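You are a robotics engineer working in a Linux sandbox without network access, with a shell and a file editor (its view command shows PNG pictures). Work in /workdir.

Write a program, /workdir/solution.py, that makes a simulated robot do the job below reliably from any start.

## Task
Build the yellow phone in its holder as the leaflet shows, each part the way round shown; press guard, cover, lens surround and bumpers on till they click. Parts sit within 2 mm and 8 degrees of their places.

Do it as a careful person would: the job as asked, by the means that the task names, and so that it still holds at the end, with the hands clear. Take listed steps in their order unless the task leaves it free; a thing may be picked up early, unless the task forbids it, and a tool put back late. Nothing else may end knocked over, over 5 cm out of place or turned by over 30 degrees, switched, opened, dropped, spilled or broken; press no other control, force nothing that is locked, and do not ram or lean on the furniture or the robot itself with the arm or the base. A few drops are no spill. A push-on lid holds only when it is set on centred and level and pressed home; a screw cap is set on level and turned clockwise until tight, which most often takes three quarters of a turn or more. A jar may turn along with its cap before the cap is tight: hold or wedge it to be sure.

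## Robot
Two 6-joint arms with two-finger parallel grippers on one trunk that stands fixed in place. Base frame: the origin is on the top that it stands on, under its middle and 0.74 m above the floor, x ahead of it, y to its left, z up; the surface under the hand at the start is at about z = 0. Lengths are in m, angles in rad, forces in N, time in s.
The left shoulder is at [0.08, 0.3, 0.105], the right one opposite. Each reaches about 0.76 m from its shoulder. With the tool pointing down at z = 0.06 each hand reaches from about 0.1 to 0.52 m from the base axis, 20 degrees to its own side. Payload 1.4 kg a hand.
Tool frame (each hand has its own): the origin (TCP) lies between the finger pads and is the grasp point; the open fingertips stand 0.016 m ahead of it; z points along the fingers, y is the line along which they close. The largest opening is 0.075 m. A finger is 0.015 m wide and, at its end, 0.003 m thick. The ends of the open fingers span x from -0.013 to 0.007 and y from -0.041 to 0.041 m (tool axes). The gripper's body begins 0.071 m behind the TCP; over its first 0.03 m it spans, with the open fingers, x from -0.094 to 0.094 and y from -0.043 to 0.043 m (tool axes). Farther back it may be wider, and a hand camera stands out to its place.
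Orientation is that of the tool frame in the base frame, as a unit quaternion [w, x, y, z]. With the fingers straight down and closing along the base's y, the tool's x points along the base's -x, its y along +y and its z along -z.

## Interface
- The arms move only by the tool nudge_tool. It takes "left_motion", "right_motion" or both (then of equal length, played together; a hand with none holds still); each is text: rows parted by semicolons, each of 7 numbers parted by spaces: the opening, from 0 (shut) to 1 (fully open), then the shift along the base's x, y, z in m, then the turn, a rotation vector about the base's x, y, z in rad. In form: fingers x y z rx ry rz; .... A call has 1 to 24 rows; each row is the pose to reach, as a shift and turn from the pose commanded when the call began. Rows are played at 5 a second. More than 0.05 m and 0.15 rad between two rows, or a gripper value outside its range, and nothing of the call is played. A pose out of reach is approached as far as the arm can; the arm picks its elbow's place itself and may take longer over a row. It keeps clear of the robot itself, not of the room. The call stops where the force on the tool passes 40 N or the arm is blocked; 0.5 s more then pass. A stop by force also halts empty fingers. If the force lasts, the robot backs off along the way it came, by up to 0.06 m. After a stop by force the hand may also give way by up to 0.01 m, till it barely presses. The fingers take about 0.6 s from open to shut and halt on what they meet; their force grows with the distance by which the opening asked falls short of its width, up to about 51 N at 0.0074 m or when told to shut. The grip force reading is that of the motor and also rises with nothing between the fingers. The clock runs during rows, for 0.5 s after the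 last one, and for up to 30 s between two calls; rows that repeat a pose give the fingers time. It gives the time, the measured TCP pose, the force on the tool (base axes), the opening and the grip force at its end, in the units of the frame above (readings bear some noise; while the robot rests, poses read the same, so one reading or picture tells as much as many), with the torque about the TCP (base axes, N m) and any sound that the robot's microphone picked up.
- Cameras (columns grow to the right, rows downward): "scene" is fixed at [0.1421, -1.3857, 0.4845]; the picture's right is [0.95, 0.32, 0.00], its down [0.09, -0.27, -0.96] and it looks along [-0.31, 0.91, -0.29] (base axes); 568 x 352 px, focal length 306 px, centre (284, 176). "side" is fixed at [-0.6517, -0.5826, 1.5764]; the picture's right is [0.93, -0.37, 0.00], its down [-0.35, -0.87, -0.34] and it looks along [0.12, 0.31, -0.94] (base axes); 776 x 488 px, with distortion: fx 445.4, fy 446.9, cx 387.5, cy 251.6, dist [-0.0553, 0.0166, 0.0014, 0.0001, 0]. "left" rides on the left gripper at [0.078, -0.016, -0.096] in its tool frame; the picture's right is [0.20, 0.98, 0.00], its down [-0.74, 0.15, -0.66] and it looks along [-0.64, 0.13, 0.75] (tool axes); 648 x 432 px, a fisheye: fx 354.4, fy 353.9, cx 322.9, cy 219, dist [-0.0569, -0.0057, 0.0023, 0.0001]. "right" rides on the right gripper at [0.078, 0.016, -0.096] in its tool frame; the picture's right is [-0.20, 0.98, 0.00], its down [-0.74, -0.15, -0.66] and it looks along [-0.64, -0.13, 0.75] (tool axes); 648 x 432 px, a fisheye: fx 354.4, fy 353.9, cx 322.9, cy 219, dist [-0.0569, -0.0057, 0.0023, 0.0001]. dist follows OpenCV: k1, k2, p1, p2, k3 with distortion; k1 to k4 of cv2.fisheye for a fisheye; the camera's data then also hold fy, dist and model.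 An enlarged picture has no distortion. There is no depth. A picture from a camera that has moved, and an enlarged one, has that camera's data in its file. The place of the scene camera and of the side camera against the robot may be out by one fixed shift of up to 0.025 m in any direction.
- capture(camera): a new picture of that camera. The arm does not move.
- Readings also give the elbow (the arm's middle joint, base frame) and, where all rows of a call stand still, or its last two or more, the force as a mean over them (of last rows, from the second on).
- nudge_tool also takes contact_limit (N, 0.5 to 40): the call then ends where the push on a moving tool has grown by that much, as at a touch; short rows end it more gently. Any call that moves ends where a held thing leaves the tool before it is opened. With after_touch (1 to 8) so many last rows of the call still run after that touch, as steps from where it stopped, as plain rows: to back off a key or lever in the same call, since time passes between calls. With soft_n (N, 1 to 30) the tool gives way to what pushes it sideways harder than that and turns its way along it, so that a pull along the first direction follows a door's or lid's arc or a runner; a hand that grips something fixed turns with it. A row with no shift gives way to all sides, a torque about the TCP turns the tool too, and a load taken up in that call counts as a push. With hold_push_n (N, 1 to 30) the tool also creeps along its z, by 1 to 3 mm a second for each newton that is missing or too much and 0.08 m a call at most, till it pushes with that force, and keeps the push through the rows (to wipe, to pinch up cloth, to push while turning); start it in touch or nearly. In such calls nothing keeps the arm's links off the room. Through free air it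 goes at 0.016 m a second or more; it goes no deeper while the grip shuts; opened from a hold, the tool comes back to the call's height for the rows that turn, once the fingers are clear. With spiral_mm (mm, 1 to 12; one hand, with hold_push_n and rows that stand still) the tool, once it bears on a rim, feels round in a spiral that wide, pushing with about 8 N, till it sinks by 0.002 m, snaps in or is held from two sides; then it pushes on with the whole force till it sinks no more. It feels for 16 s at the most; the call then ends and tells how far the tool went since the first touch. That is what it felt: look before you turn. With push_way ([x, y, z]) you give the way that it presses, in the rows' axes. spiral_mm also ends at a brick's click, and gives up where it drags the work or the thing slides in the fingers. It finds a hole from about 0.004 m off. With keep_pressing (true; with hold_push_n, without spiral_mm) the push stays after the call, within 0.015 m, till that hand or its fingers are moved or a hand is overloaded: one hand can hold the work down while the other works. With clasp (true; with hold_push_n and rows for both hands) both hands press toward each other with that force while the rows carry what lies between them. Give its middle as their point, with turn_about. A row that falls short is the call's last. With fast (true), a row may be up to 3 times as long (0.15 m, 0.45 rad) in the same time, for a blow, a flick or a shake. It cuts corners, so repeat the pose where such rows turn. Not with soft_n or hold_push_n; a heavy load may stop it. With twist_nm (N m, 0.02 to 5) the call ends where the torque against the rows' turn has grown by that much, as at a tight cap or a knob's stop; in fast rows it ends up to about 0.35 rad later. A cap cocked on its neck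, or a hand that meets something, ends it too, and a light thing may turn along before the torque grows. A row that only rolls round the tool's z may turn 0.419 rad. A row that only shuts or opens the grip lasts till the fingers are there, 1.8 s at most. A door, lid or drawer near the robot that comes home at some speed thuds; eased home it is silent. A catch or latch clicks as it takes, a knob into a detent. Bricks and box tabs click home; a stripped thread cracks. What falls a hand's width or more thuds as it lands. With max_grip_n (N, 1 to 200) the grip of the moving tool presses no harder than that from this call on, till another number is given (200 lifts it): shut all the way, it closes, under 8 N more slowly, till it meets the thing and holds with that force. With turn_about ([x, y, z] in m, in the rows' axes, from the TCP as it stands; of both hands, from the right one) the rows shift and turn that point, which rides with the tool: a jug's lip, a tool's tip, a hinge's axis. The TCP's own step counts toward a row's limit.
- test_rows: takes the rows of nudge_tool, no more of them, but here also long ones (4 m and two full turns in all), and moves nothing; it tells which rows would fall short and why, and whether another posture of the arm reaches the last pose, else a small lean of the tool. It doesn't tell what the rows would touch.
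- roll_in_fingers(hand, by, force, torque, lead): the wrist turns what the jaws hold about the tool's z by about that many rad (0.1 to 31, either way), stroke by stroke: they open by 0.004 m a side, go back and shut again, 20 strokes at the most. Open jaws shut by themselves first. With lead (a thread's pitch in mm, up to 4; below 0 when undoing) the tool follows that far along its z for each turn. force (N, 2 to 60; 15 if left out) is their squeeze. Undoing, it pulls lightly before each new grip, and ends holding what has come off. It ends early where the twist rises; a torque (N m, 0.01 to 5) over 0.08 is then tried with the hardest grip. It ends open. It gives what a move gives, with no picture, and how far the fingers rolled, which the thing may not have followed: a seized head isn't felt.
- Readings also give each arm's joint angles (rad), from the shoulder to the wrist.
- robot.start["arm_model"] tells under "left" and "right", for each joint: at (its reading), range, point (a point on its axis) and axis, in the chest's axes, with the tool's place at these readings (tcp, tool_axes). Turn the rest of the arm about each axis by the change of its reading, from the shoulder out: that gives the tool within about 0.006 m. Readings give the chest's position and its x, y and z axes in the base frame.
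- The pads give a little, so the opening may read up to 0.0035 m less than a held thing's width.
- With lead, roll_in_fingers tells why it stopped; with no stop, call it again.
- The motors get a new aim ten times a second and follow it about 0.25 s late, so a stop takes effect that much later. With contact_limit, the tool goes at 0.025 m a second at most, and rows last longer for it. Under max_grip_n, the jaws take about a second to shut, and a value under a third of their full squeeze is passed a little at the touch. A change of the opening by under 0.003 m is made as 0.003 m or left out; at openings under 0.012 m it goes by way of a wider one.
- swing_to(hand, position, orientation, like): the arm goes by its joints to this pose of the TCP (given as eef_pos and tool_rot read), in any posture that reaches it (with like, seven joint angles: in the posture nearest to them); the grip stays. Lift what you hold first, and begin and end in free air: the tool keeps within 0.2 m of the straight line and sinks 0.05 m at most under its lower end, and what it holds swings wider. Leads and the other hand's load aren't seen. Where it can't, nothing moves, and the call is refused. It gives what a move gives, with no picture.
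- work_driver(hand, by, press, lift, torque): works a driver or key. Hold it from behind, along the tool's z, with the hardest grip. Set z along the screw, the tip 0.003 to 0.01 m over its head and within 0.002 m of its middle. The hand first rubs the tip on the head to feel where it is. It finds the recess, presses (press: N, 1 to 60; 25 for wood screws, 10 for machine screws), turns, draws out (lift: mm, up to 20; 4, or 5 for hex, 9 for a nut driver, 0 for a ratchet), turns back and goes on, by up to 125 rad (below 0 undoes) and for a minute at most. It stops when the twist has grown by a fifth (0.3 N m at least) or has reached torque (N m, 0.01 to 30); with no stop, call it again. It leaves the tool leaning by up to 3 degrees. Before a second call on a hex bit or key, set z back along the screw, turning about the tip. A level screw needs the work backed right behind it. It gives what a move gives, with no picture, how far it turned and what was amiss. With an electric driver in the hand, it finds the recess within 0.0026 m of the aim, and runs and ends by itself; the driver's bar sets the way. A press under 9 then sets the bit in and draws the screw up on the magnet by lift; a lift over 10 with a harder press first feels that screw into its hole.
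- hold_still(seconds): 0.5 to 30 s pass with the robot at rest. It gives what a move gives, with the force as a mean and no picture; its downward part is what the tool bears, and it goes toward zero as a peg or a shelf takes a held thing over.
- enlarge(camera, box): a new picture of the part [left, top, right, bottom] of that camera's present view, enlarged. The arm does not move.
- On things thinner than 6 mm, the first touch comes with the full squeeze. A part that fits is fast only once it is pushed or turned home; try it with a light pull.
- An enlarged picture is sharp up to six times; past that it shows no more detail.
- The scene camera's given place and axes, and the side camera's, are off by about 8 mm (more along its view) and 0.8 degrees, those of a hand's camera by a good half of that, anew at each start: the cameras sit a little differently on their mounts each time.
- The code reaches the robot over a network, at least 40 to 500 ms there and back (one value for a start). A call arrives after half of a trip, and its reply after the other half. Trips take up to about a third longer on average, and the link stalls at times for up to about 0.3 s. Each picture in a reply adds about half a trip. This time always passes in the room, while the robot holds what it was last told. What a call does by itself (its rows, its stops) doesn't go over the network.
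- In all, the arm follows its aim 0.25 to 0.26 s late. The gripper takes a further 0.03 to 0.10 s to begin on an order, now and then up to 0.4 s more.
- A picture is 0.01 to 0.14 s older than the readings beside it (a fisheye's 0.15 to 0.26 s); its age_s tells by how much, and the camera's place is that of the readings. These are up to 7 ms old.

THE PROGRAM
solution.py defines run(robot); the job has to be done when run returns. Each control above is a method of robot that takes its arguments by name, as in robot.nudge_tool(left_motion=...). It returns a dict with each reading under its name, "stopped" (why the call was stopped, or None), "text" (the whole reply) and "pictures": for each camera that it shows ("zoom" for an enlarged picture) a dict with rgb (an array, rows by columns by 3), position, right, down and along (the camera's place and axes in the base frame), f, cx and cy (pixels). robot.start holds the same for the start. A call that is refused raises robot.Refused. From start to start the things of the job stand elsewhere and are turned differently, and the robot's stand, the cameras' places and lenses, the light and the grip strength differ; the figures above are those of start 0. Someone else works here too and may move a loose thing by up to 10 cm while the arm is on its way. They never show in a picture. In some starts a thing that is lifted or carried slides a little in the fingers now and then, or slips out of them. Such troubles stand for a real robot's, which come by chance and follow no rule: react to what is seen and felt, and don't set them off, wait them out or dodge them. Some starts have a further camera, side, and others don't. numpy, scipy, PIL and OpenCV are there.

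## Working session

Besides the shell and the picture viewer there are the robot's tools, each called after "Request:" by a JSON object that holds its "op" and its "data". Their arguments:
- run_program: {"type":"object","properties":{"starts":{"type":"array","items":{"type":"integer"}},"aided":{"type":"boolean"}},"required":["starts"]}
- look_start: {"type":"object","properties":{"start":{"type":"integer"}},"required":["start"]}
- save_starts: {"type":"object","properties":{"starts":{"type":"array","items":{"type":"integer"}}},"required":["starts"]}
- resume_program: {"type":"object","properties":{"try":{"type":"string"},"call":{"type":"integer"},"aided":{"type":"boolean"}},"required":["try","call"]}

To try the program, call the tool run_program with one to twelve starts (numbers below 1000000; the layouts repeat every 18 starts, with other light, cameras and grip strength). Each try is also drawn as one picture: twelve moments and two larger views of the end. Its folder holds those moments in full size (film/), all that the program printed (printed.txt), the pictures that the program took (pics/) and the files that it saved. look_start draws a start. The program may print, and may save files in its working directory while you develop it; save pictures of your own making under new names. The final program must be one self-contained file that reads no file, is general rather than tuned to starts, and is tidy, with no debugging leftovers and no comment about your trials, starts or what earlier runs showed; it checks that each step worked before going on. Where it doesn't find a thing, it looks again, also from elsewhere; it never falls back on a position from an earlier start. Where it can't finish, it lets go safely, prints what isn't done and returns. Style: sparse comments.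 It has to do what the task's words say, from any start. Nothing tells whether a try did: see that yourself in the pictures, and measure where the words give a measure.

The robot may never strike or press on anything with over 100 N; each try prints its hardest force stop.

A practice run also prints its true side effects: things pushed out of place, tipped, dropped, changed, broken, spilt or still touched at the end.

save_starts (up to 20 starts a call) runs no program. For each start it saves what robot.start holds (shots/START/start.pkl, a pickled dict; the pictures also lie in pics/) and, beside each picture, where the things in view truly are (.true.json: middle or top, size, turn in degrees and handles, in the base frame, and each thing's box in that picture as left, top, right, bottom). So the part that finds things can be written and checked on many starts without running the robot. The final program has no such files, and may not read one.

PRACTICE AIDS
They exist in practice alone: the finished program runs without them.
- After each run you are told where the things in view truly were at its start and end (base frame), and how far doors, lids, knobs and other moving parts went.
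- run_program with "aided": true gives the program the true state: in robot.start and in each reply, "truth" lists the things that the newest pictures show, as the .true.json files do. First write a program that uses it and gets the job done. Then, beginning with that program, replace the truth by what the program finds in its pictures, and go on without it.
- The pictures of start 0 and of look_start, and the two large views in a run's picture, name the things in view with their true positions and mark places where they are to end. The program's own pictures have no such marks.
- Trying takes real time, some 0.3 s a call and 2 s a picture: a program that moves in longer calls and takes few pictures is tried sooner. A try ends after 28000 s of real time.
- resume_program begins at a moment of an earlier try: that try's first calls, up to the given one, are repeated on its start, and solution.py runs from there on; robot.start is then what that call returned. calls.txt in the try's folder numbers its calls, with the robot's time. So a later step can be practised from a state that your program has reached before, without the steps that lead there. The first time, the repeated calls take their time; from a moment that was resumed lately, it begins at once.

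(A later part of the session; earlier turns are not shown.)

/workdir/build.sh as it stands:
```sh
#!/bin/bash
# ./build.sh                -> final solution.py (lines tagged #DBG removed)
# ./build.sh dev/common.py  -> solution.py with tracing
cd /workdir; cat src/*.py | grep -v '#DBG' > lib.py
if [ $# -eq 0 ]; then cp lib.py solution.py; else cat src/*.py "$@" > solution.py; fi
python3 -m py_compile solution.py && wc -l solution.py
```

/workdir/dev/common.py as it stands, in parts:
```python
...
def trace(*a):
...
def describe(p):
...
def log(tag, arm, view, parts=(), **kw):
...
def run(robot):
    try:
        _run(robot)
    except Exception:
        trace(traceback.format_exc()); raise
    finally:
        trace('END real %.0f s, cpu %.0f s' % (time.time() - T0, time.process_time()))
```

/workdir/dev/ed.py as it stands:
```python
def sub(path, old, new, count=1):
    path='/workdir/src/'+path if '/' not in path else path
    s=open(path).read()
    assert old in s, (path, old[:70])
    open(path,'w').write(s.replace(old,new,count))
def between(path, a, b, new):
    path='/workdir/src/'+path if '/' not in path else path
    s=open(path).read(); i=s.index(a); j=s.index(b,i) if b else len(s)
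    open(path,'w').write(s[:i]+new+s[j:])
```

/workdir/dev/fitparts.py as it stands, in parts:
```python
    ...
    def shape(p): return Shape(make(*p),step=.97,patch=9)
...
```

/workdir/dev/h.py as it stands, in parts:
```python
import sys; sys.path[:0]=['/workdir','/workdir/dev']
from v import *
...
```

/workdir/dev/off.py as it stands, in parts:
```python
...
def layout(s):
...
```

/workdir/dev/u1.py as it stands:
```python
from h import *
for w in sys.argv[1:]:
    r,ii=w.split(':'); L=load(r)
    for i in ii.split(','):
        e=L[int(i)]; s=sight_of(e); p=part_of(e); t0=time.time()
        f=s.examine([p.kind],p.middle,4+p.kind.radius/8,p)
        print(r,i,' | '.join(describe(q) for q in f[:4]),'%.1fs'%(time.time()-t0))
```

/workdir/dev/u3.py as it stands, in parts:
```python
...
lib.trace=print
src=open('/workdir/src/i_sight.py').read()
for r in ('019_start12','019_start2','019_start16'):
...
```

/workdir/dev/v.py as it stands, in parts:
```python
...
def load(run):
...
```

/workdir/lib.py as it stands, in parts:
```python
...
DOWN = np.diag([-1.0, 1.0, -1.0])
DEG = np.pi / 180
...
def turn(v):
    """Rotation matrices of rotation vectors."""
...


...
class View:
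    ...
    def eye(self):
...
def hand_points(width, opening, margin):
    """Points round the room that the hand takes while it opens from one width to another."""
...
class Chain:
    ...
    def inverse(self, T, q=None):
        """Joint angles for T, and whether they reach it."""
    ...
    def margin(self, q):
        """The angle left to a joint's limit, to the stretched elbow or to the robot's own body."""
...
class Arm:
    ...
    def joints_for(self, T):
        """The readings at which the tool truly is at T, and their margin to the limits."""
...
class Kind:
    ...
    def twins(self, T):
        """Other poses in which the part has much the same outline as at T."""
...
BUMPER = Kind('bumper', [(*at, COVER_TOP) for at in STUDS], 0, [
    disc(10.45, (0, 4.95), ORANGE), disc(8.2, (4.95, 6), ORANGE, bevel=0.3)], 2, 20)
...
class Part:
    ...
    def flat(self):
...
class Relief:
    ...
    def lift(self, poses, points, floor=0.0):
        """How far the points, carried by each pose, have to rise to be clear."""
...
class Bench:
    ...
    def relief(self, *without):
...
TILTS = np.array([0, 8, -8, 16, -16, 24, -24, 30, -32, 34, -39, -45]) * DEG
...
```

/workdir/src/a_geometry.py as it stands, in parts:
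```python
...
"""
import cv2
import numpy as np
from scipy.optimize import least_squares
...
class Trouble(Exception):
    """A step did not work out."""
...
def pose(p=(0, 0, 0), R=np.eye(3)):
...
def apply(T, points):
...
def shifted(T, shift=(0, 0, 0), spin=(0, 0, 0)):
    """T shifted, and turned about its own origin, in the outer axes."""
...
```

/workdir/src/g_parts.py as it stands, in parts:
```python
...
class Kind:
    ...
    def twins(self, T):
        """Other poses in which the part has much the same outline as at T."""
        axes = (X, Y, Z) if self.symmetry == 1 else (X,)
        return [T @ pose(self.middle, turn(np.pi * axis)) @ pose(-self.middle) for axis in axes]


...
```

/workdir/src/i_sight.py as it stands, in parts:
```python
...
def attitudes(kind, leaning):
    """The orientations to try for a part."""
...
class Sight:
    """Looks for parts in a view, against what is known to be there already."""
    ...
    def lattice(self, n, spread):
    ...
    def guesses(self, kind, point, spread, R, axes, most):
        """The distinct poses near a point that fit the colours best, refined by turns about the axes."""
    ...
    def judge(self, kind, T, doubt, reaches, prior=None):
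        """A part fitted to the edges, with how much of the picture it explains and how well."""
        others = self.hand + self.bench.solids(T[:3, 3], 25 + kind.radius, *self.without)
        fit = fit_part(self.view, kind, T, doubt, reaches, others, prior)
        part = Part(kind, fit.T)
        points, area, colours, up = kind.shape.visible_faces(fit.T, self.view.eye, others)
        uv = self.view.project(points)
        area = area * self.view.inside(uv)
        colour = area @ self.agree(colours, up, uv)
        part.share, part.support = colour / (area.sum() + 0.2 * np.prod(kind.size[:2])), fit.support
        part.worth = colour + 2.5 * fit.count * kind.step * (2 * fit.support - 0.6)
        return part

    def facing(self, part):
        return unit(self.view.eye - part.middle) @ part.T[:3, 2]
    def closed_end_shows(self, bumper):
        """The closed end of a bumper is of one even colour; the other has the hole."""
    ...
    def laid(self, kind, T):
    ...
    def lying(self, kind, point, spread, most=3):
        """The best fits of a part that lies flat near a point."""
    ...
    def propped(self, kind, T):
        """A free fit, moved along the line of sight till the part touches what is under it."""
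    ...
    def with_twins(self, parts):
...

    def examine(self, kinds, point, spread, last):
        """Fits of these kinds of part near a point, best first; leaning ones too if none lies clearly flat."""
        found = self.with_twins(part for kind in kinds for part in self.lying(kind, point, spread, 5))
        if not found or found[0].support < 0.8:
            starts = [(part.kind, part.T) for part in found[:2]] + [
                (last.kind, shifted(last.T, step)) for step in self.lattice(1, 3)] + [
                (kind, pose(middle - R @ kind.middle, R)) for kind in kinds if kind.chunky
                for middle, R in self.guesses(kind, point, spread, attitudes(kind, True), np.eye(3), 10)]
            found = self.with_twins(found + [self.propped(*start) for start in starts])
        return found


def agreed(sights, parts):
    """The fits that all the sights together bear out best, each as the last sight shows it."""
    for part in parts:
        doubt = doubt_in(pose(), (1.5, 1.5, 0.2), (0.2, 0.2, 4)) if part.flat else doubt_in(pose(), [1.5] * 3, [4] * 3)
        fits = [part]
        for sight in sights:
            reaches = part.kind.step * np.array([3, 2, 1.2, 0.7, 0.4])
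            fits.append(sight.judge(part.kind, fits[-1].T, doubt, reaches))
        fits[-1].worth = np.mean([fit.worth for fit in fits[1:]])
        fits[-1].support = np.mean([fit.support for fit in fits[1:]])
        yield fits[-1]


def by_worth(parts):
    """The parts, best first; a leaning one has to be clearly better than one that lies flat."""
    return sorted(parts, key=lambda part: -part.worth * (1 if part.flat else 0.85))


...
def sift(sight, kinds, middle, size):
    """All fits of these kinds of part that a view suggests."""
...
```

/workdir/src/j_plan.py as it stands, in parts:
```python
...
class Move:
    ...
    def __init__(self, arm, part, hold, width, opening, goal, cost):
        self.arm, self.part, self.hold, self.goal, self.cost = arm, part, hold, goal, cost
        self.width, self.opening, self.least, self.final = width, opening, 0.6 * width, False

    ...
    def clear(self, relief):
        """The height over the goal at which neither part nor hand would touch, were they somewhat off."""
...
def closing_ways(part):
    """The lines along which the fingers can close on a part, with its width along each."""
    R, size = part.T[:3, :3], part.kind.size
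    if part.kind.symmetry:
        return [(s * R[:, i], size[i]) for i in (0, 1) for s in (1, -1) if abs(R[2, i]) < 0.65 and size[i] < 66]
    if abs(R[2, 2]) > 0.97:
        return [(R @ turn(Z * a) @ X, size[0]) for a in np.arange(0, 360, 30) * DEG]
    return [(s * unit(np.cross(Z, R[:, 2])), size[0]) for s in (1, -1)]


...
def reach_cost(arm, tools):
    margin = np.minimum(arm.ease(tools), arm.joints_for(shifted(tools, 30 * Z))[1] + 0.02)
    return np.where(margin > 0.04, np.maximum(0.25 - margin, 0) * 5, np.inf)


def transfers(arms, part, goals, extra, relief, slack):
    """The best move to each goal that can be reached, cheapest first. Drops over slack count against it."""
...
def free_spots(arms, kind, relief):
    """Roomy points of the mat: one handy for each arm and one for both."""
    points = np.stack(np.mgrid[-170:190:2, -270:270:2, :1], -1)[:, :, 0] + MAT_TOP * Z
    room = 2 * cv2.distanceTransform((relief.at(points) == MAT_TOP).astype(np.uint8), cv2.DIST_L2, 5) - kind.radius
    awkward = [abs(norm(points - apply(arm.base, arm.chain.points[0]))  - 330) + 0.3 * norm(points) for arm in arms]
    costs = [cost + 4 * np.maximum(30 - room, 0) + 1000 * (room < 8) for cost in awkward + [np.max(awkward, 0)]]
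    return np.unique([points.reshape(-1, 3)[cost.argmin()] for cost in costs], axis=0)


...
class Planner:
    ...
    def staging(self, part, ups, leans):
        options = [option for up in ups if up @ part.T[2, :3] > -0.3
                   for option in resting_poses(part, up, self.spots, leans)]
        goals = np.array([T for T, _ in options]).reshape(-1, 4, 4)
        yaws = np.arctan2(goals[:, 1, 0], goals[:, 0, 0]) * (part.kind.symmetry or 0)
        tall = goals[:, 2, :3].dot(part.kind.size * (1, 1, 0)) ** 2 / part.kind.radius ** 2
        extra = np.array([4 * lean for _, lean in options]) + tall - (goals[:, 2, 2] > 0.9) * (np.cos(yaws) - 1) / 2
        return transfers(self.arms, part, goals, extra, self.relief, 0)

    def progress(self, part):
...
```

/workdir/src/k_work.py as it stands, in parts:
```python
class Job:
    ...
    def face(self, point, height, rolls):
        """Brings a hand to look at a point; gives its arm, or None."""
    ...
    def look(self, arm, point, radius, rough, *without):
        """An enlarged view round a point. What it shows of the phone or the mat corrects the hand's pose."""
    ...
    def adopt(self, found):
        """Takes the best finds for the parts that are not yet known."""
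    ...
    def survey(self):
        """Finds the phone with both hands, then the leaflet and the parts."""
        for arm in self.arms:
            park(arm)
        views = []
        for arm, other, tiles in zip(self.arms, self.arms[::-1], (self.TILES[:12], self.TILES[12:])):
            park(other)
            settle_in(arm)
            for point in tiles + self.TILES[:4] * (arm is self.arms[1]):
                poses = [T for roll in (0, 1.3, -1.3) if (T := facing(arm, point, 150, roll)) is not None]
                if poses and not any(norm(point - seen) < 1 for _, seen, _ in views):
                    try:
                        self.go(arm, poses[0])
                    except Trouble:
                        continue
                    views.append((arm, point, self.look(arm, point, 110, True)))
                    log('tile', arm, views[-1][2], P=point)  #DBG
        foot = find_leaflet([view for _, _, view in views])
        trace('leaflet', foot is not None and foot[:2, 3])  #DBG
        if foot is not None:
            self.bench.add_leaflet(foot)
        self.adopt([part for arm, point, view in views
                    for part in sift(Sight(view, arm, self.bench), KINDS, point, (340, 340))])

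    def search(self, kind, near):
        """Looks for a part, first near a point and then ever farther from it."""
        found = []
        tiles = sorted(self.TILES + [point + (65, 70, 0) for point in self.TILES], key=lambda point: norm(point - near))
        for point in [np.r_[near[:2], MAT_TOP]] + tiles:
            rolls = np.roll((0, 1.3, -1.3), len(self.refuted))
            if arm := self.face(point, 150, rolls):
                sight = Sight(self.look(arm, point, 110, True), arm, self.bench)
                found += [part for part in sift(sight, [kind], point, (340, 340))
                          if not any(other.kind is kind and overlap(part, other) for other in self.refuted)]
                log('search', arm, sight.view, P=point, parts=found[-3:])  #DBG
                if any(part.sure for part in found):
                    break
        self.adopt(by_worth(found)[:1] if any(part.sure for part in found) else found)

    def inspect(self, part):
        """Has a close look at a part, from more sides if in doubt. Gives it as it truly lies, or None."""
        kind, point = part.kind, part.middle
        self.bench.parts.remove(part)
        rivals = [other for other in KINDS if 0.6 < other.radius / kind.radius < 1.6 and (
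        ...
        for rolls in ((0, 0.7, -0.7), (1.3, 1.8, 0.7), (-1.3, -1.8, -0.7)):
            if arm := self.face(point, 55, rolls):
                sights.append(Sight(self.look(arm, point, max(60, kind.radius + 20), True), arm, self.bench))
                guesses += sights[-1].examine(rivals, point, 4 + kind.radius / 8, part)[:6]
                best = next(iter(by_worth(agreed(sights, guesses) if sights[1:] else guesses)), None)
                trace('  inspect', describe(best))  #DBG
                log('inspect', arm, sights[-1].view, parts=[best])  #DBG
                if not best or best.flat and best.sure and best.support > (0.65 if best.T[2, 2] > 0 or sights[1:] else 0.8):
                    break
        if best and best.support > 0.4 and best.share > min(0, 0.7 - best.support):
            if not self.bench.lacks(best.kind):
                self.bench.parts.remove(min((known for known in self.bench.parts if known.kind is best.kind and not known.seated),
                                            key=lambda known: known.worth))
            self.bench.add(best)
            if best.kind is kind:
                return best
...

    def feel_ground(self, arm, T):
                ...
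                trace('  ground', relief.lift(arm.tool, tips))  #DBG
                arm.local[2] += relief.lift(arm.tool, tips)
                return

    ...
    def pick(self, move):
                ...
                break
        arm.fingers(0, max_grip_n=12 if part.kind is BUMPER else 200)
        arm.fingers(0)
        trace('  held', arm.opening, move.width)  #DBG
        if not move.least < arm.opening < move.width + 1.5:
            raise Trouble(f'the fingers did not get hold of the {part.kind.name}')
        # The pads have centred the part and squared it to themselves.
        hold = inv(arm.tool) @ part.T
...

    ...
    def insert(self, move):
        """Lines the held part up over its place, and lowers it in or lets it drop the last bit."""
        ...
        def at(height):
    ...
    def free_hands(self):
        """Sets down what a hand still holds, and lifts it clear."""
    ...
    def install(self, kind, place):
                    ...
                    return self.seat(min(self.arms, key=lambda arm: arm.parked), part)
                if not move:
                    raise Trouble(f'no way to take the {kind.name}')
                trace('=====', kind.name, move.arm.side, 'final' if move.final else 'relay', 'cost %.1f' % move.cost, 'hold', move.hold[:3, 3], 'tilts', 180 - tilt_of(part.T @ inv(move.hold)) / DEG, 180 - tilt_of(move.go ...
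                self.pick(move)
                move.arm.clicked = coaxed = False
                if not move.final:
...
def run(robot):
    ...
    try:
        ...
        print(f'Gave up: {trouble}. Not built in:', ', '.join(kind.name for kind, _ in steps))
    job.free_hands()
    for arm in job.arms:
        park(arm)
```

View /workdir/pics/a.jpg

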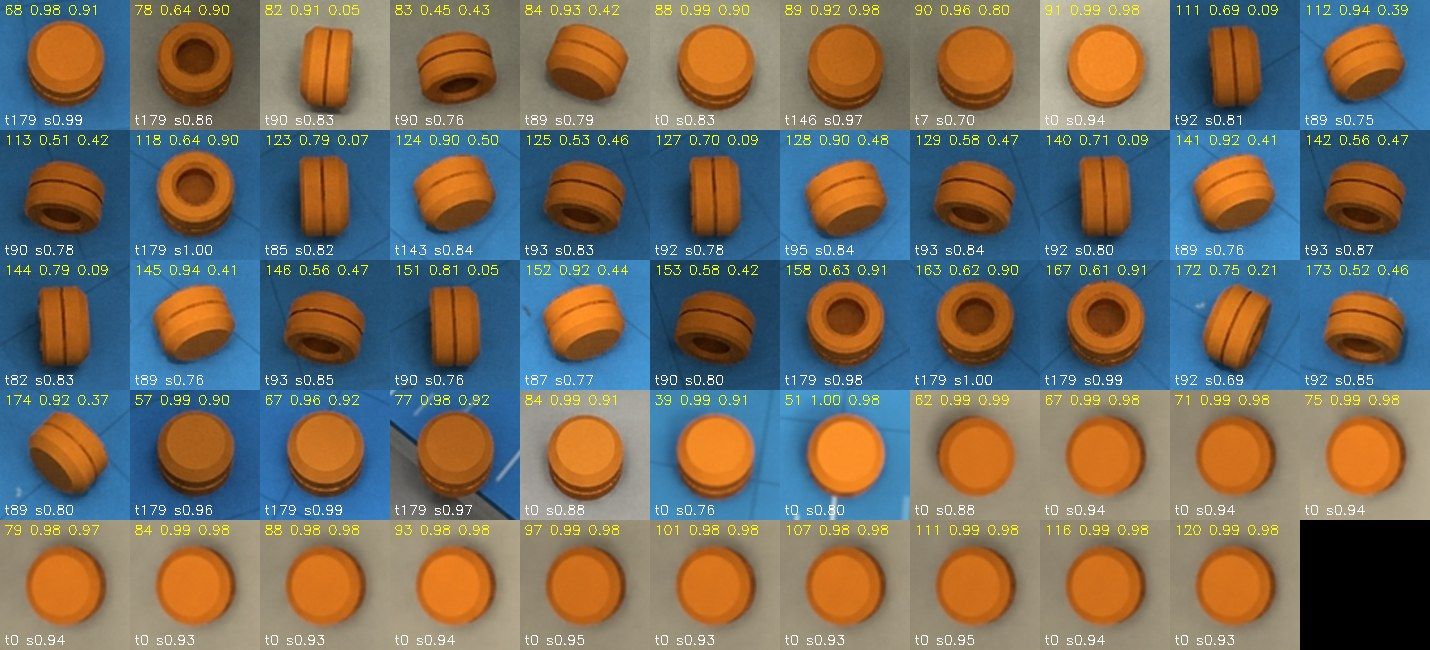

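```bash
cd /workdir; python3 - <<'EOF'
import sys; sys.path.insert(0,'/workdir/dev')
from ed import *
sub('i_sight.py',"""        part.worth = colour + 2.5 * fit.count * kind.step * (2 * fit.support - 0.6)
""","""        part.worth = colour + 2.5 * fit.count * kind.step * (2 * fit.support - 0.6)
        if not part.flat and np.ptp(self.relief.at(apply(fit.T, 1.2 * kind.hull))) < 1:
            part.worth -= 0.3 * abs(part.worth)  # Nothing is known there that it could lean on.
""")
between('i_sight.py',"    def examine(","def agreed(",'''    def examine(self, kinds, last):
        """Fits of these kinds of part where one was last, best first; leaning ones too if none lies clearly flat."""
        point, spread = last.middle, 4 + last.kind.radius / 8
        found = self.with_twins(part for kind in kinds for part in self.lying(kind, point, spread, 5))
        if not found or found[0].support < 0.8:
            found += [part for part in sift(self, [last.kind], point, (50, 50)) if part.sure]
            found = by_worth(found)
        if not found or found[0].support < 0.8:
            starts = [(part.kind, part.T) for part in found[:2]] + [
                (last.kind, shifted(last.T, step)) for step in self.lattice(1, 3)] + [
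                (kind, pose(middle - R @ kind.middle, R)) for kind in kinds if kind.chunky
                for middle, R in self.guesses(kind, point, spread, attitudes(kind, True), np.eye(3), 10)]
            found += [self.propped(*start) for start in starts]
        return self.with_twins(found)


''')
between('k_work.py',"            if arm := self.face(point, 55, rolls):","        if best and best.support > 0.4",'''            if arm := self.face(point, 55, rolls):
                sights.append(Sight(self.look(arm, point, max(60, kind.radius + 20), True), arm, self.bench))
                guesses += sights[-1].examine(rivals, part)[:6]
                best = next(iter(by_worth(agreed(sights, guesses) if sights[1:] else guesses)), None)
                trace('  inspect', describe(best))  #DBG
                log('inspect', arm, sights[-1].view, parts=[best])  #DBG
                if not best or best.worth < 0 or plain(best, sights):
                    break
        if best and best.kind is BUMPER:
            sight = max(sights, key=lambda sight: abs(sight.facing(best)))
            if sight.closed_end_shows(best) != (sight.facing(best) > 0):
                best.T = sights[-1].laid(BUMPER, BUMPER.twins(best.T)[0]).T
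''')
sub('i_sight.py',"def by_worth(",'''def plain(part, sights):
    """Whether the sights leave no doubt how the part lies."""
    usual = part.T[2, 2] > 0.5 or len(sights) > 1
    return part.flat and part.sure and part.support > (0.65 if usual else 0.8) and (
        part.kind is not BUMPER or max(abs(sight.facing(part)) for sight in sights) > 0.35)


def by_worth(''')
sub('k_work.py',"""        self.adopt(by_worth(found)[:1] if any(part.sure for part in found) else found)
""","""        self.adopt(by_worth(found)[:1] if any(part.sure for part in found) else found)
        if not found:
            self.refuted.clear()
""")
sub('k_work.py',"                arm.local[2] += relief.lift(arm.tool, tips)\n","                arm.local[2] += np.clip(relief.lift(arm.tool, tips), -4, 4)\n")
sub('k_work.py',"max_grip_n=12 if","max_grip_n=5 if")
sub('j_plan.py',"width, opening, 0.6 * width, False","width, opening, 0.5 * width, False")
sub('j_plan.py',"cv2.DIST_L2, 5) - kind.radius\n","cv2.DIST_L2, 5)\n    room -= min(kind.radius, 45)\n")
sub('j_plan.py',"[0]))  - 330)","[0])) - 330)")
sub('j_plan.py',"""        return transfers(self.arms, part, goals, extra, self.relief, 0)
""","""        clear = np.all([self.relief.lift(shifted(goals, 4 * way), part.kind.shape.faces[:, :3]) < 0.5
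                        for way in (X, Y, -X, -Y)], 0)
        return transfers(self.arms, part, goals[clear], extra[clear], self.relief, 0)
""")
sub('k_work.py',"""                if not move:
                    raise Trouble(f'no way to take the {kind.name}')
""","""                if not move:
                    for arm in self.arms:
                        arm.barred.clear()
                    raise Trouble(f'no way to take the {kind.name}')
""")
sub('k_work.py',"""        if not move.least < arm.opening < move.width + 1.5:
""","""        if not move.least < arm.opening < move.width + 1.5:
            arm.barred.append(tool)
""")
sub('k_work.py',"""        for arm in self.arms:
            arm.clicked = False
""","""        for arm in self.arms:
            arm.clicked, arm.barred = False, []
""")
between('k_work.py',"    job.free_hands()\n    for arm in job.arms:",None,"""    for step in (job.free_hands, *(partial(park, arm) for arm in job.arms)):
        try:
            step()
        except (Trouble, robot.Refused) as trouble:
            print(trouble)
""")
sub('a_geometry.py',"import cv2\n","from functools import partial\n\nimport cv2\n")
sub('/workdir/dev/u1.py',"[p.kind],p.middle,4+p.kind.radius/8,p","[p.kind],p")
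EOF
./build.sh dev/common.py; python3 dev/u1.py 019_start12:32,36,37,88,89,124,136 | cut -c1-200; python3 dev/t7.py 6 12 14 15 16 | cut -c1-600
```

```text
2022 solution.py
019_start12 32 cover [-0.7  0.3 24.5] t1 y-180 w3235 sh0.13 su0.92 | cover [-0.7  0.3 24.7] t1 y-180 w3172 sh0.13 su0.91 | cover [-0.7  0.3 24.5] t1 y0 w1325 sh0.06 su0.66 | cover [-0.8  0.2 24.8] t1 
019_start12 36 cover [ 4.   2.6 15.8] t180 y-16 w1200 sh0.16 su0.26 | cover [ 4.   2.6 15.8] t180 y164 w1200 sh0.16 su0.26 | cover [ 3.8  2.6 15.9] t180 y164 w1186 sh0.16 su0.25 | cover [ 3.8  2.6 15.
019_start12 37 cover [ 0.2  0.1 24.3] t180 y166 w1768 sh0.09 su0.89 | cover [ 0.2  0.1 24.3] t180 y-14 w1757 sh0.09 su0.88 | cover [ 0.2  0.1 24.2] t180 y166 w1740 sh0.09 su0.88 | cover [ 0.2  0.1 24.
019_start12 88 bumper [ -92.9 -290.5    2.9] t0 y-17 w276 sh0.73 su0.83 | bumper [ -93.4 -290.4    2.9] t180 y-17 w267 sh0.73 su0.98 | bumper [ -93.4 -290.4    2.9] t180 y-17 w267 sh0.73 su0.98 | bump
019_start12 89 bumper [ -93.1 -290.1    3. ] t0 y-2 w315 sh0.72 su0.90 | bumper [ -93.1 -290.1    2.9] t0 y-6 w310 sh0.72 su0.90 | bumper [ -93.3 -290.5    2.9] t180 y-2 w273 sh0.71 su1.00 | bumper [ 
019_start12 124 bumper [-82.1  35.7  14.1] t90 y150 w171 sh0.59 su0.70 | bumper [-82.2  35.7  14.1] t90 y-30 w165 sh0.59 su0.69 | bumper [-82.2  35.7  14.2] t90 y-30 w165 sh0.59 su0.69 | bumper [-81.6
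019_start12 136 bumper [-88.6  39.1  13.6] t83 y149 w-38 sh-0.28 su0.20 | bumper [-87.   39.4  13.6] t97 y150 w-57 sh-0.43 su0.15 | bumper [-84.9  41.1  13.7] t92 y151 w-72 sh-0.60 su0.12 | bumper [-8
6 [370. -10.] 9s logi:l3.8/d4.1/t0,0 blue(90):l5.8/d0.0/t0,0>l4.4/d0.1/t39,38>l1.1/d2.5/t8,8 larg(180):l8.1/d0.0/t39,37>l4.0/d0.0/t30,47>l3.0/d3.9/t0,0 earp:l6.1/d6.6/t0,0 self:l4.4/d5.2/t0,0 port:r3.5/d3.6/t0,0 loud:r6.2/d7.0/t16,16 vibr:r1.0/d2.4/t0,0 guar:l2.0/d1.1/t8,8 batt:r1.3/d2.8/t0,0 cove:r4.2/d1.9/t24,24 lens:r1.3/d0.4/t16,16 bump:r1.8/d0.0/t16,16 bump:l1.1/d0.0/t0,0 bump:r1.1/d0.0/t0,0 bump:r3.6/d0.0/t24,24
12 [370.  40.] 14s logi:l3.4/d4.1/t0,0 blue:l2.0/d2.5/t16,16 larg:l3.9/d4.1/t16,16 earp(90):l7.0/d0.7/t30,47>l5.4/d6.6/t0,0 self:l4.1/d5.2/t0,0 port:r3.7/d3.6/t0,0 loud:r4.7/d5.0/t0,0 vibr:l1.3/d2.4/t8,8 guar:l2.0/d1.1/t8,8 batt:r1.3/d0.0/t16,16>l1.2/d2.8/t0,0 cove:l3.5/d1.9/t16,16 lens:r2.0/d1.3/t24,24 bump:l1.1/d0.0/t0,0 bump(90):r6.1/d0.8/t30,47>l1.1/d0.0/t0,0 bump:r1.4/d0.0/t8,8 bump(180):r7.0/d0.2/t38,38>r5.5/d0.8/t30,47>r1.1/d0.0/t0,0
14 [320. -10.] 8s logi:l3.1/d4.1/t0,0 blue:l0.9/d2.5/t0,0 larg:l3.0/d3.9/t0,0 earp:l6.3/d0.0/t24,24>l5.4/d6.6/t0,0 self:l6.4/d6.7/t24,24 port:r3.5/d3.6/t0,0 loud(28):r1.5/d0.0/t16,12>r4.0/d5.0/t0,0 vibr:r1.0/d2.4/t0,0 guar:l2.0/d1.1/t8,8 batt:r1.0/d2.8/t0,0 cove:r2.4/d1.2/t8,8 lens:r0.9/d0.4/t8,8 bump:l1.1/d0.0/t0,0 bump:r1.1/d0.0/t0,0 bump:r1.1/d0.0/t0,0 bump:r1.1/d0.0/t0,0
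15 [370.  90.] 8s logi:l3.2/d4.1/t0,0 blue(90):l5.8/d0.0/t0,0>r4.7/d0.1/t39,38>l0.9/d2.5/t0,0 larg:l3.3/d4.1/t8,8 earp:l5.6/d6.6/t0,0 self:l4.5/d5.2/t0,0 port:r4.4/d4.8/t8,8 loud:r5.4/d6.1/t8,8 vibr:l8.3/d6.9/t8,8 guar:l2.0/d1.1/t8,8 batt:l5.1/d3.8/t39,39 cove:l2.4/d1.2/t8,8 lens:r2.9/d1.3/t32,32 bump:l1.1/d0.0/t0,0 bump:l1.1/d0.0/t0,0 bump:r1.5/d0.0/t8,8 bump:r1.1/d0.0/t0,0
16 [ 370. -110.] 10s logi:l5.7/d5.2/t16,16 blue(180):r5.9/d0.0/t39,38>r3.8/d0.4/t30,47>r0.9/d2.5/t0,0 larg(54):r5.9/d0.0/t16,20>r3.6/d0.0/t30,47>r3.0/d3.9/t0,0 earp:r5.4/d6.6/t0,0 self:l6.1/d6.6/t16,16 port:r3.5/d3.6/t0,0 loud:r4.0/d5.0/t0,0 vibr:r1.0/d2.4/t0,0 guar:l3.0/d0.8/t24,24 batt:r1.0/d2.8/t0,0 cove:r2.2/d0.7/t0,0 lens:r0.9/d0.4/t8,8 bump:r1.3/d0.0/t8,8 bump:r1.1/d0.0/t0,0 bump:r1.6/d0.0/t0,0 bump:--
```

```bash
cd /workdir; python3 - <<'EOF'
import sys,pickle; sys.path[:0]=['/workdir','/workdir/dev']
from off import *
b,arms,F=layout(16); L,R=arms
print(L.chain.points, L.chain.limits, L.chain.axes)
out=pickle.load(open('runs/017_start16/out.pkl','rb'))
for side,T,t in out:
    a=L if side=='left' else R
    if side=='left' and abs(T[0,3]-138)<1 or side=='right' and abs(T[0,3]-140)<1:
        q,ok=a.chain.inverse(T); print(side,T[:3,3].round(),q,ok,a.chain.margin(q).round(2),t.replace('\n',' ')[:130])
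EOF
```

```text
[[ 60.  299.9  64. ]
 [ 80.  299.7 104.9]
 [194.7 299.  342.7]
 [446.7 297.2 353. ]
 [484.3 297.  278. ]
 [443.9 297.1 243.7]] [[-2.58  3.02]
 [-1.54  2.06]
 [ 0.03  3.05]
 [-1.54  1.54]
 [ 0.03  3.11]
 [-2.06  2.06]] [[ 0.    0.   -1.  ]
 [ 0.01  1.    0.  ]
 [ 0.01  1.    0.  ]
 [ 0.01  1.    0.  ]
 [ 1.   -0.01 -0.02]
 [ 0.03  0.    1.  ]]
right [ 140. -240.    2.] [ 0.64 -0.89  2.74  0.99  1.57 -0.  ] True -0.26 right hand would fall short: row 1, 2 (row 1: the arm would meet the robot's body; short by 0.06 m and 0.157 rad; no clear posture
right [ 140. -240.    2.] [ 0.64 -0.45  2.6   0.99  1.57 -0.  ] True -0.33 right hand would fall short: row 1, 2 (row 1: the arm would meet the robot's body; short by 0.033 m and 0.035 rad; no clear postur
right [ 140. -240.    2.] [ 0.64 -0.06  2.43  1.07  1.57 -0.  ] True -0.15 right hand would fall short: row 2 (row 2: the arm would meet the robot's body; short by 0.044 m and 0.0 rad; no clear posture rea
right [ 140. -240.    2.] [ 0.64  0.29  2.26  1.2   1.57 -0.  ] True 0.05 every row is in reach
right [ 140. -240.    2.] [ 1.41 -1.02  2.81  1.13  1.78 -0.83] True -0.18 right hand would fall short: row 1, 2 (row 1: the arm would meet the robot's body; short by 0.044 m and 0.122 rad; no clear postur
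right [ 140. -240.    2.] [ 1.06 -0.63  2.68  1.1   1.57 -1.16] True -0.09 right hand would fall short: row 1, 2 (row 1: the arm would meet the robot's body; short by 0.023 m and 0.035 rad; no clear postur
right [ 140. -240.    2.] [ 0.92 -0.24  2.52  1.15  1.49 -1.3 ] True 0.0 right hand would fall short: row 1, 2 (row 1: the arm would meet the robot's body; short by 0.004 m and 0.017 rad; no clear postur
right [ 140. -240.    2.] [ 0.86  0.11  2.35  1.27  1.45 -1.39] True 0.08 right hand would fall short: row 2 (row 2: the arm would meet the robot's body; short by 0.005 m and 0.0 rad; no clear posture rea
right [ 140. -240.    2.] [-0.12 -1.02  2.81  1.13  1.37  0.83] True -0.18 right hand would fall short: row 1, 2 (row 1: the arm would meet the robot's body; short by 0.045 m and 0.122 rad; no clear postur
right [ 140. -240.    2.] [ 0.23 -0.63  2.68  1.1   1.57  1.16] True -0.09 right hand would fall short: row 1, 2 (row 1: the arm would meet the robot's body; short by 0.026 m and 0.035 rad; no clear postur
right [ 140. -240.    2.] [ 0.37 -0.24  2.52  1.15  1.65  1.3 ] True 0.0 right hand would fall short: row 1, 2 (row 1: the arm would meet the robot's body; short by 0.005 m and 0.017 rad; no clear postur
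right [ 140. -240.    2.] [0.43 0.11 2.35 1.27 1.69 1.39] True 0.08 every row is in reach
right [ 140. -240.    2.] [ 1.55 -1.08  2.83  1.21  1.81 -1.01] True -0.18 right hand would fall short: row 1, 2 (row 1: the arm would meet the robot's body; short by 0.053 m and 0.14 rad; no clear posture
right [ 140. -240.    2.] [ 1.1  -0.71  2.71  1.15  1.57 -1.45] True -0.09 right hand would fall short: row 1, 2 (row 1: the arm would meet the robot's body; short by 0.034 m and 0.052 rad; no clear postur
right [ 140. -240.    2.] [ 0.93 -0.32  2.55  1.2   1.49 -1.62] True 0.0 right hand would fall short: row 1, 2 (row 1: the arm would meet the robot's body; short by 0.014 m and 0.035 rad; no clear postur
right [ 140. -240.    2.] [ 0.86  0.04  2.38  1.3   1.45 -1.72] True 0.08 every row is in reach
left [ 138. -241.    2.] [1.43 1.04 0.68 1.06 1.57 0.  ] True -0.15 left hand would fall short: row 1, 2 (row 1: the arm would meet the other arm; short by 0.036 m and 0.07 rad; no clear posture rea
left [ 138. -241.    2.] [1.43 0.72 1.35 0.47 1.57 0.  ] True -0.13 left hand would fall short: row 1, 2 (row 1: the arm would meet the robot's body; short by 0.02 m and 0.052 rad; no clear posture 
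left [ 138. -241.    2.] [1.34 0.81 1.17 0.81 1.54 1.48] True 0.06 every row is in reach
left [ 138. -241.    2.] [1.33 0.62 1.62 0.3  1.51 1.49] True 0.07 every row is in reach
left [ 138. -241.    2.] [ 1.52  0.81  1.17  0.81  1.6  -1.48] True -0.16 left hand would fall short: row 1, 2 (row 1: the arm would meet the other arm; short by 0.036 m and 0.07 rad; no clear posture rea
left [ 138. -241.    2.] [ 1.53  0.62  1.62  0.3   1.63 -1.49] True -0.05 left hand would fall short: row 1, 2 (row 1: the arm would meet the other arm; short by 0.007 m and 0.017 rad; no clear posture re
left [ 138. -241.    2.] [1.43 1.04 0.68 1.06 1.57 0.  ] True -0.15 left hand would fall short: row 1, 2 (row 1: the arm would meet the robot's body; short by 0.019 m and 0.035 rad; no clear posture
left [ 138. -241.    2.] [1.43 0.72 1.35 0.47 1.57 0.  ] True -0.13 left hand would fall short: row 1, 2 (row 1: the arm would meet the robot's body; short by 0.014 m and 0.035 rad; no clear posture
left [ 138. -241.    2.] [1.34 0.81 1.17 0.81 1.54 1.48] True 0.06 every row is in reach
left [ 138. -241.    2.] [1.33 0.62 1.62 0.3  1.51 1.49] True 0.07 every row is in reach
left [ 138. -241.    2.] [ 1.52  0.81  1.17  0.81  1.6  -1.48] True -0.16 left hand would fall short: row 1, 2 (row 1: the arm would meet the other arm; short by 0.024 m and 0.052 rad; no clear posture re
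left [ 138. -241.    2.] [ 1.53  0.62  1.62  0.3   1.63 -1.49] True -0.05 left hand would fall short: row 2 (row 2: the arm would meet the robot's body; short by 0.006 m and 0.0 rad; no clear posture reac
```

```bash
cd /workdir; python3 - <<'EOF'
import sys,pickle; sys.path[:0]=['/workdir','/workdir/dev']
from off import *
b,arms,F=layout(16)
p=[p for p in b.parts if p.kind is BUMPER and p.middle[0]<-200][0]; print(p.middle+F)
rel=b.relief(p)
for a in arms:
  for side in (0,8,-8,14,-14):
    res=[]
    for yaw in range(0,360,5):
        R=turn(Z*yaw*DEG)@DOWN@turn(X*side*DEG)@turn(TILTS[:,None]*Y)
        T=pose(p.middle*(1,1,0)+(0,0,2.5),R)
        T=shifted(T,(rel.lift(T,hand_points(10,16,.5))+.6)[:,None]*Z)
        m=np.minimum(a.joints_for(T)[1],a.joints_for(shifted(T,30*Z))[1]+.02)
        res+=[(round(mm,3),yaw,round(t/DEG),round(TT[2,3],1)) for mm,t,TT in zip(m,TILTS,T) if TT[2,3]<5.5]
    print(a.side,side,[tuple(map(float,r)) for r in sorted(res)[::-1][:6]])
EOF
```

```text
[127.  72.   3.]
left 0 [(0.155, 315.0, 8.0, 1.4), (0.155, 315.0, 0.0, 0.6), (0.155, 310.0, 16.0, 2.3), (0.155, 310.0, 8.0, 1.4), (0.155, 310.0, 0.0, 0.6), (0.155, 305.0, 24.0, 3.1)]
left 8 [(0.155, 330.0, 24.0, 4.6), (0.155, 325.0, 24.0, 4.6), (0.155, 325.0, 16.0, 3.8), (0.155, 325.0, 8.0, 3.0), (0.155, 325.0, 0.0, 2.2), (0.155, 325.0, -8.0, 3.0)]
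left -8 [(0.125, 150.0, 30.0, 5.2), (0.119, 300.0, 16.0, 3.8), (0.119, 290.0, -8.0, 3.0), (0.118, 305.0, 8.0, 3.0), (0.118, 300.0, -16.0, 3.8), (0.117, 295.0, -8.0, 3.0)]
left 14 [(0.155, 335.0, 16.0, 5.0), (0.155, 335.0, 8.0, 4.2), (0.155, 330.0, 16.0, 5.0), (0.155, 330.0, 8.0, 4.2), (0.155, 330.0, 0.0, 3.3), (0.155, 330.0, -8.0, 4.2)]
left -14 [(0.087, 305.0, 8.0, 4.2), (0.086, 295.0, -8.0, 4.2), (0.083, 160.0, 16.0, 5.0), (0.082, 300.0, 8.0, 4.2), (0.082, 300.0, -8.0, 4.2), (0.081, 310.0, 0.0, 3.3)]
right 0 [(0.155, 165.0, -45.0, 4.9), (0.155, 160.0, -45.0, 4.9), (0.155, 155.0, -45.0, 4.9), (0.155, 150.0, -45.0, 4.9), (0.155, 145.0, -45.0, 4.9), (0.155, 140.0, -45.0, 4.9)]
right 8 [(0.155, 330.0, 24.0, 4.6), (0.155, 325.0, 24.0, 4.6), (0.155, 325.0, 16.0, 3.8), (0.155, 325.0, 8.0, 3.0), (0.155, 325.0, 0.0, 2.2), (0.155, 320.0, 24.0, 4.6)]
right -8 [(0.155, 160.0, -32.0, 5.4), (0.155, 155.0, -32.0, 5.4), (0.155, 150.0, -24.0, 4.6), (0.155, 150.0, -32.0, 5.4), (0.155, 145.0, 0.0, 2.2), (0.155, 145.0, -8.0, 3.0)]
right 14 [(0.155, 335.0, 16.0, 5.0), (0.155, 330.0, 16.0, 5.0), (0.155, 330.0, 8.0, 4.2), (0.155, 325.0, 16.0, 5.0), (0.155, 325.0, 8.0, 4.2), (0.155, 320.0, 16.0, 5.0)]
right -14 [(0.155, 150.0, -16.0, 5.0), (0.155, 145.0, -16.0, 5.0), (0.155, 140.0, -8.0, 4.2), (0.155, 140.0, -16.0, 5.0), (0.155, 135.0, -8.0, 4.2), (0.155, 135.0, -16.0, 5.0)]
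```

```bash
cd /workdir; cat > dev/u4.py <<'EOF'
import sys,pickle; sys.path[:0]=['/workdir','/workdir/dev']
from off import *
b,arms,F=layout(16)
p=[p for p in b.parts if p.kind is BUMPER and p.middle[0]<-200 and p.middle[1]<0][0]; print(p.middle+F)
rel=b.relief(p)
for a in arms:
  for side in (0,8,-8,14,-14):
    res=[]
    for yaw in range(0,360,5):
        R=turn(Z*yaw*DEG)@DOWN@turn(X*side*DEG)@turn(TILTS[:,None]*Y)
        T=pose(p.middle*(1,1,0)+(0,0,2.5),R)
        T=shifted(T,(rel.lift(T,hand_points(10,16,.5))+.6)[:,None]*Z)
        m=np.minimum(a.joints_for(T)[1],a.joints_for(shifted(T,30*Z))[1]+.02)
        res+=[(round(mm,3),yaw,round(t/DEG),round(TT[2,3],1)) for mm,t,TT in zip(m,TILTS,T) if TT[2,3]<5.5]
    print(a.side,side,[tuple(map(float,r)) for r in sorted(res)[::-1][:6]])
EOF
python3 dev/u4.py
```

```text
[ 138. -241.    3.]
left 0 [(-0.013, 320.0, -24.0, 3.1), (-0.016, 35.0, 30.0, 3.6), (-0.019, 315.0, -24.0, 3.1), (-0.035, 155.0, 16.0, 2.3), (-0.035, 150.0, 24.0, 3.1), (-0.036, 310.0, -24.0, 3.1)]
left 8 [(0.047, 310.0, -24.0, 4.6), (0.037, 315.0, -24.0, 4.6), (0.035, 305.0, -24.0, 4.6), (0.03, 315.0, -32.0, 5.4), (0.026, 320.0, -24.0, 4.6), (0.026, 320.0, -32.0, 5.4)]
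left -8 [(0.004, 155.0, 16.0, 3.8), (0.004, 155.0, 8.0, 3.0), (-0.008, 155.0, 24.0, 4.6), (-0.012, 160.0, 16.0, 3.8), (-0.015, 155.0, 30.0, 5.2), (-0.019, 160.0, 24.0, 4.6)]
left 14 [(0.069, 310.0, -16.0, 5.0), (0.068, 305.0, -16.0, 5.0), (0.066, 315.0, -16.0, 5.0), (0.059, 320.0, -16.0, 5.0), (0.051, 325.0, -16.0, 5.0), (0.047, 0.0, 0.0, 3.3)]
left -14 [(0.034, 155.0, 16.0, 5.0), (0.02, 160.0, 16.0, 5.0), (0.007, 160.0, 8.0, 4.2), (-0.002, 155.0, 8.0, 4.2), (-0.005, 160.0, 0.0, 3.3), (-0.014, 160.0, -8.0, 4.2)]
right 0 [(0.052, 70.0, 34.0, 4.0), (0.047, 65.0, 34.0, 4.0), (0.045, 75.0, 34.0, 4.0), (0.038, 80.0, 34.0, 4.0), (0.029, 85.0, 34.0, 4.0), (0.026, 75.0, 30.0, 3.6)]
right 8 [(0.028, 5.0, 24.0, 4.6), (0.025, 10.0, 24.0, 4.6), (0.025, 0.0, 24.0, 4.6), (0.022, 355.0, 24.0, 4.6), (0.018, 350.0, 24.0, 4.6), (0.013, 345.0, 24.0, 4.6)]
right -8 [(0.055, 65.0, 30.0, 5.2), (0.052, 70.0, 30.0, 5.2), (0.048, 75.0, 30.0, 5.2), (0.043, 80.0, 30.0, 5.2), (0.037, 85.0, 30.0, 5.2), (0.031, 90.0, 30.0, 5.2)]
right 14 [(0.011, 355.0, 16.0, 5.0), (0.011, 0.0, 16.0, 5.0), (0.01, 350.0, 16.0, 5.0), (0.01, 5.0, 16.0, 5.0), (0.009, 345.0, 16.0, 5.0), (0.009, 10.0, 16.0, 5.0)]
right -14 [(0.011, 80.0, 16.0, 5.0), (0.011, 75.0, 16.0, 5.0), (0.01, 85.0, 16.0, 5.0), (0.01, 70.0, 16.0, 5.0), (0.009, 90.0, 16.0, 5.0), (0.009, 65.0, 16.0, 5.0)]
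```

```bash
cd /workdir; python3 - <<'EOF'
import sys; sys.path.insert(0,'/workdir/dev')
from ed import *
sub('j_plan.py',"for a in np.arange(0, 360, 30) * DEG]","for a in np.arange(0, 360, 15) * DEG]")
sub('j_plan.py',"np.where(margin > 0.04, np.maximum(0.25 - margin, 0) * 5, np.inf)","np.where(margin > 0.02, np.interp(margin, (0.02, 0.05, 0.25), (4, 1, 0)), np.inf)")
sub('g_parts.py',"""        return [T @ pose(self.middle, turn(np.pi * axis)) @ pose(-self.middle) for axis in axes]""",
"""        pivots = [self.middle] + [self.body.z[1] / 2 * Z] * (not self.chunky)
        return [T @ pose(pivot, turn(np.pi * axis)) @ pose(-pivot) for pivot in pivots for axis in axes]""")
sub('/workdir/dev/common.py',"trace('END real %.0f s, cpu %.0f s' % (time.time() - T0, time.process_time()))","import resource; trace('END real %.0f s, cpu %.0f s, %d MB' % (time.time() - T0, time.process_time(), resource.getrusage(0).ru_maxrss / 1024))")
EOF
./build.sh dev/common.py; python3 dev/u1.py 019_start12:36,37 | cut -c1-200; python3 dev/t7.py 16 | cut -c1-600; df -h /workdir | tail -1; du -sh runs
```

```text
2023 solution.py
019_start12 36 cover [ 4.   2.6 15.8] t180 y-16 w1200 sh0.16 su0.26 | cover [ 4.   2.6 15.8] t180 y164 w1200 sh0.16 su0.26 | cover [ 3.8  2.6 15.9] t180 y164 w1186 sh0.16 su0.25 | cover [ 3.8  2.6 15.
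019_start12 37 cover [ 0.2  0.2 26.4] t0 y166 w2689 sh0.12 su0.85 | cover [ 0.2  0.2 26.3] t0 y166 w2635 sh0.11 su0.84 | cover [ 0.2  0.1 24.3] t180 y166 w1768 sh0.09 su0.89 | cover [ 0.2  0.1 24.3] t
16 [ 370. -110.] 14s logi:l5.7/d5.2/t16,16 blue(180):r5.9/d0.0/t39,38>r3.8/d0.4/t30,47>r0.9/d2.5/t0,0 larg(54):r5.9/d0.0/t16,20>r5.0/d0.0/t39,38>r3.0/d3.9/t0,0 earp:r5.4/d6.6/t0,0 self:l6.1/d6.6/t16,16 port:r3.5/d3.6/t0,0 loud:r4.0/d5.0/t0,0 vibr:r1.0/d2.4/t0,0 guar:l3.0/d0.8/t24,24 batt:r1.0/d2.8/t0,0 cove:r2.2/d0.7/t0,0 lens:r0.9/d0.4/t8,8 bump:r1.3/d0.0/t8,8 bump:r1.1/d0.0/t0,0 bump:r1.6/d0.0/t0,0 bump:r5.7/d0.0/t34,34
/dev/vda        252G  3.7G   78G   5% /
2.3G	runs
```

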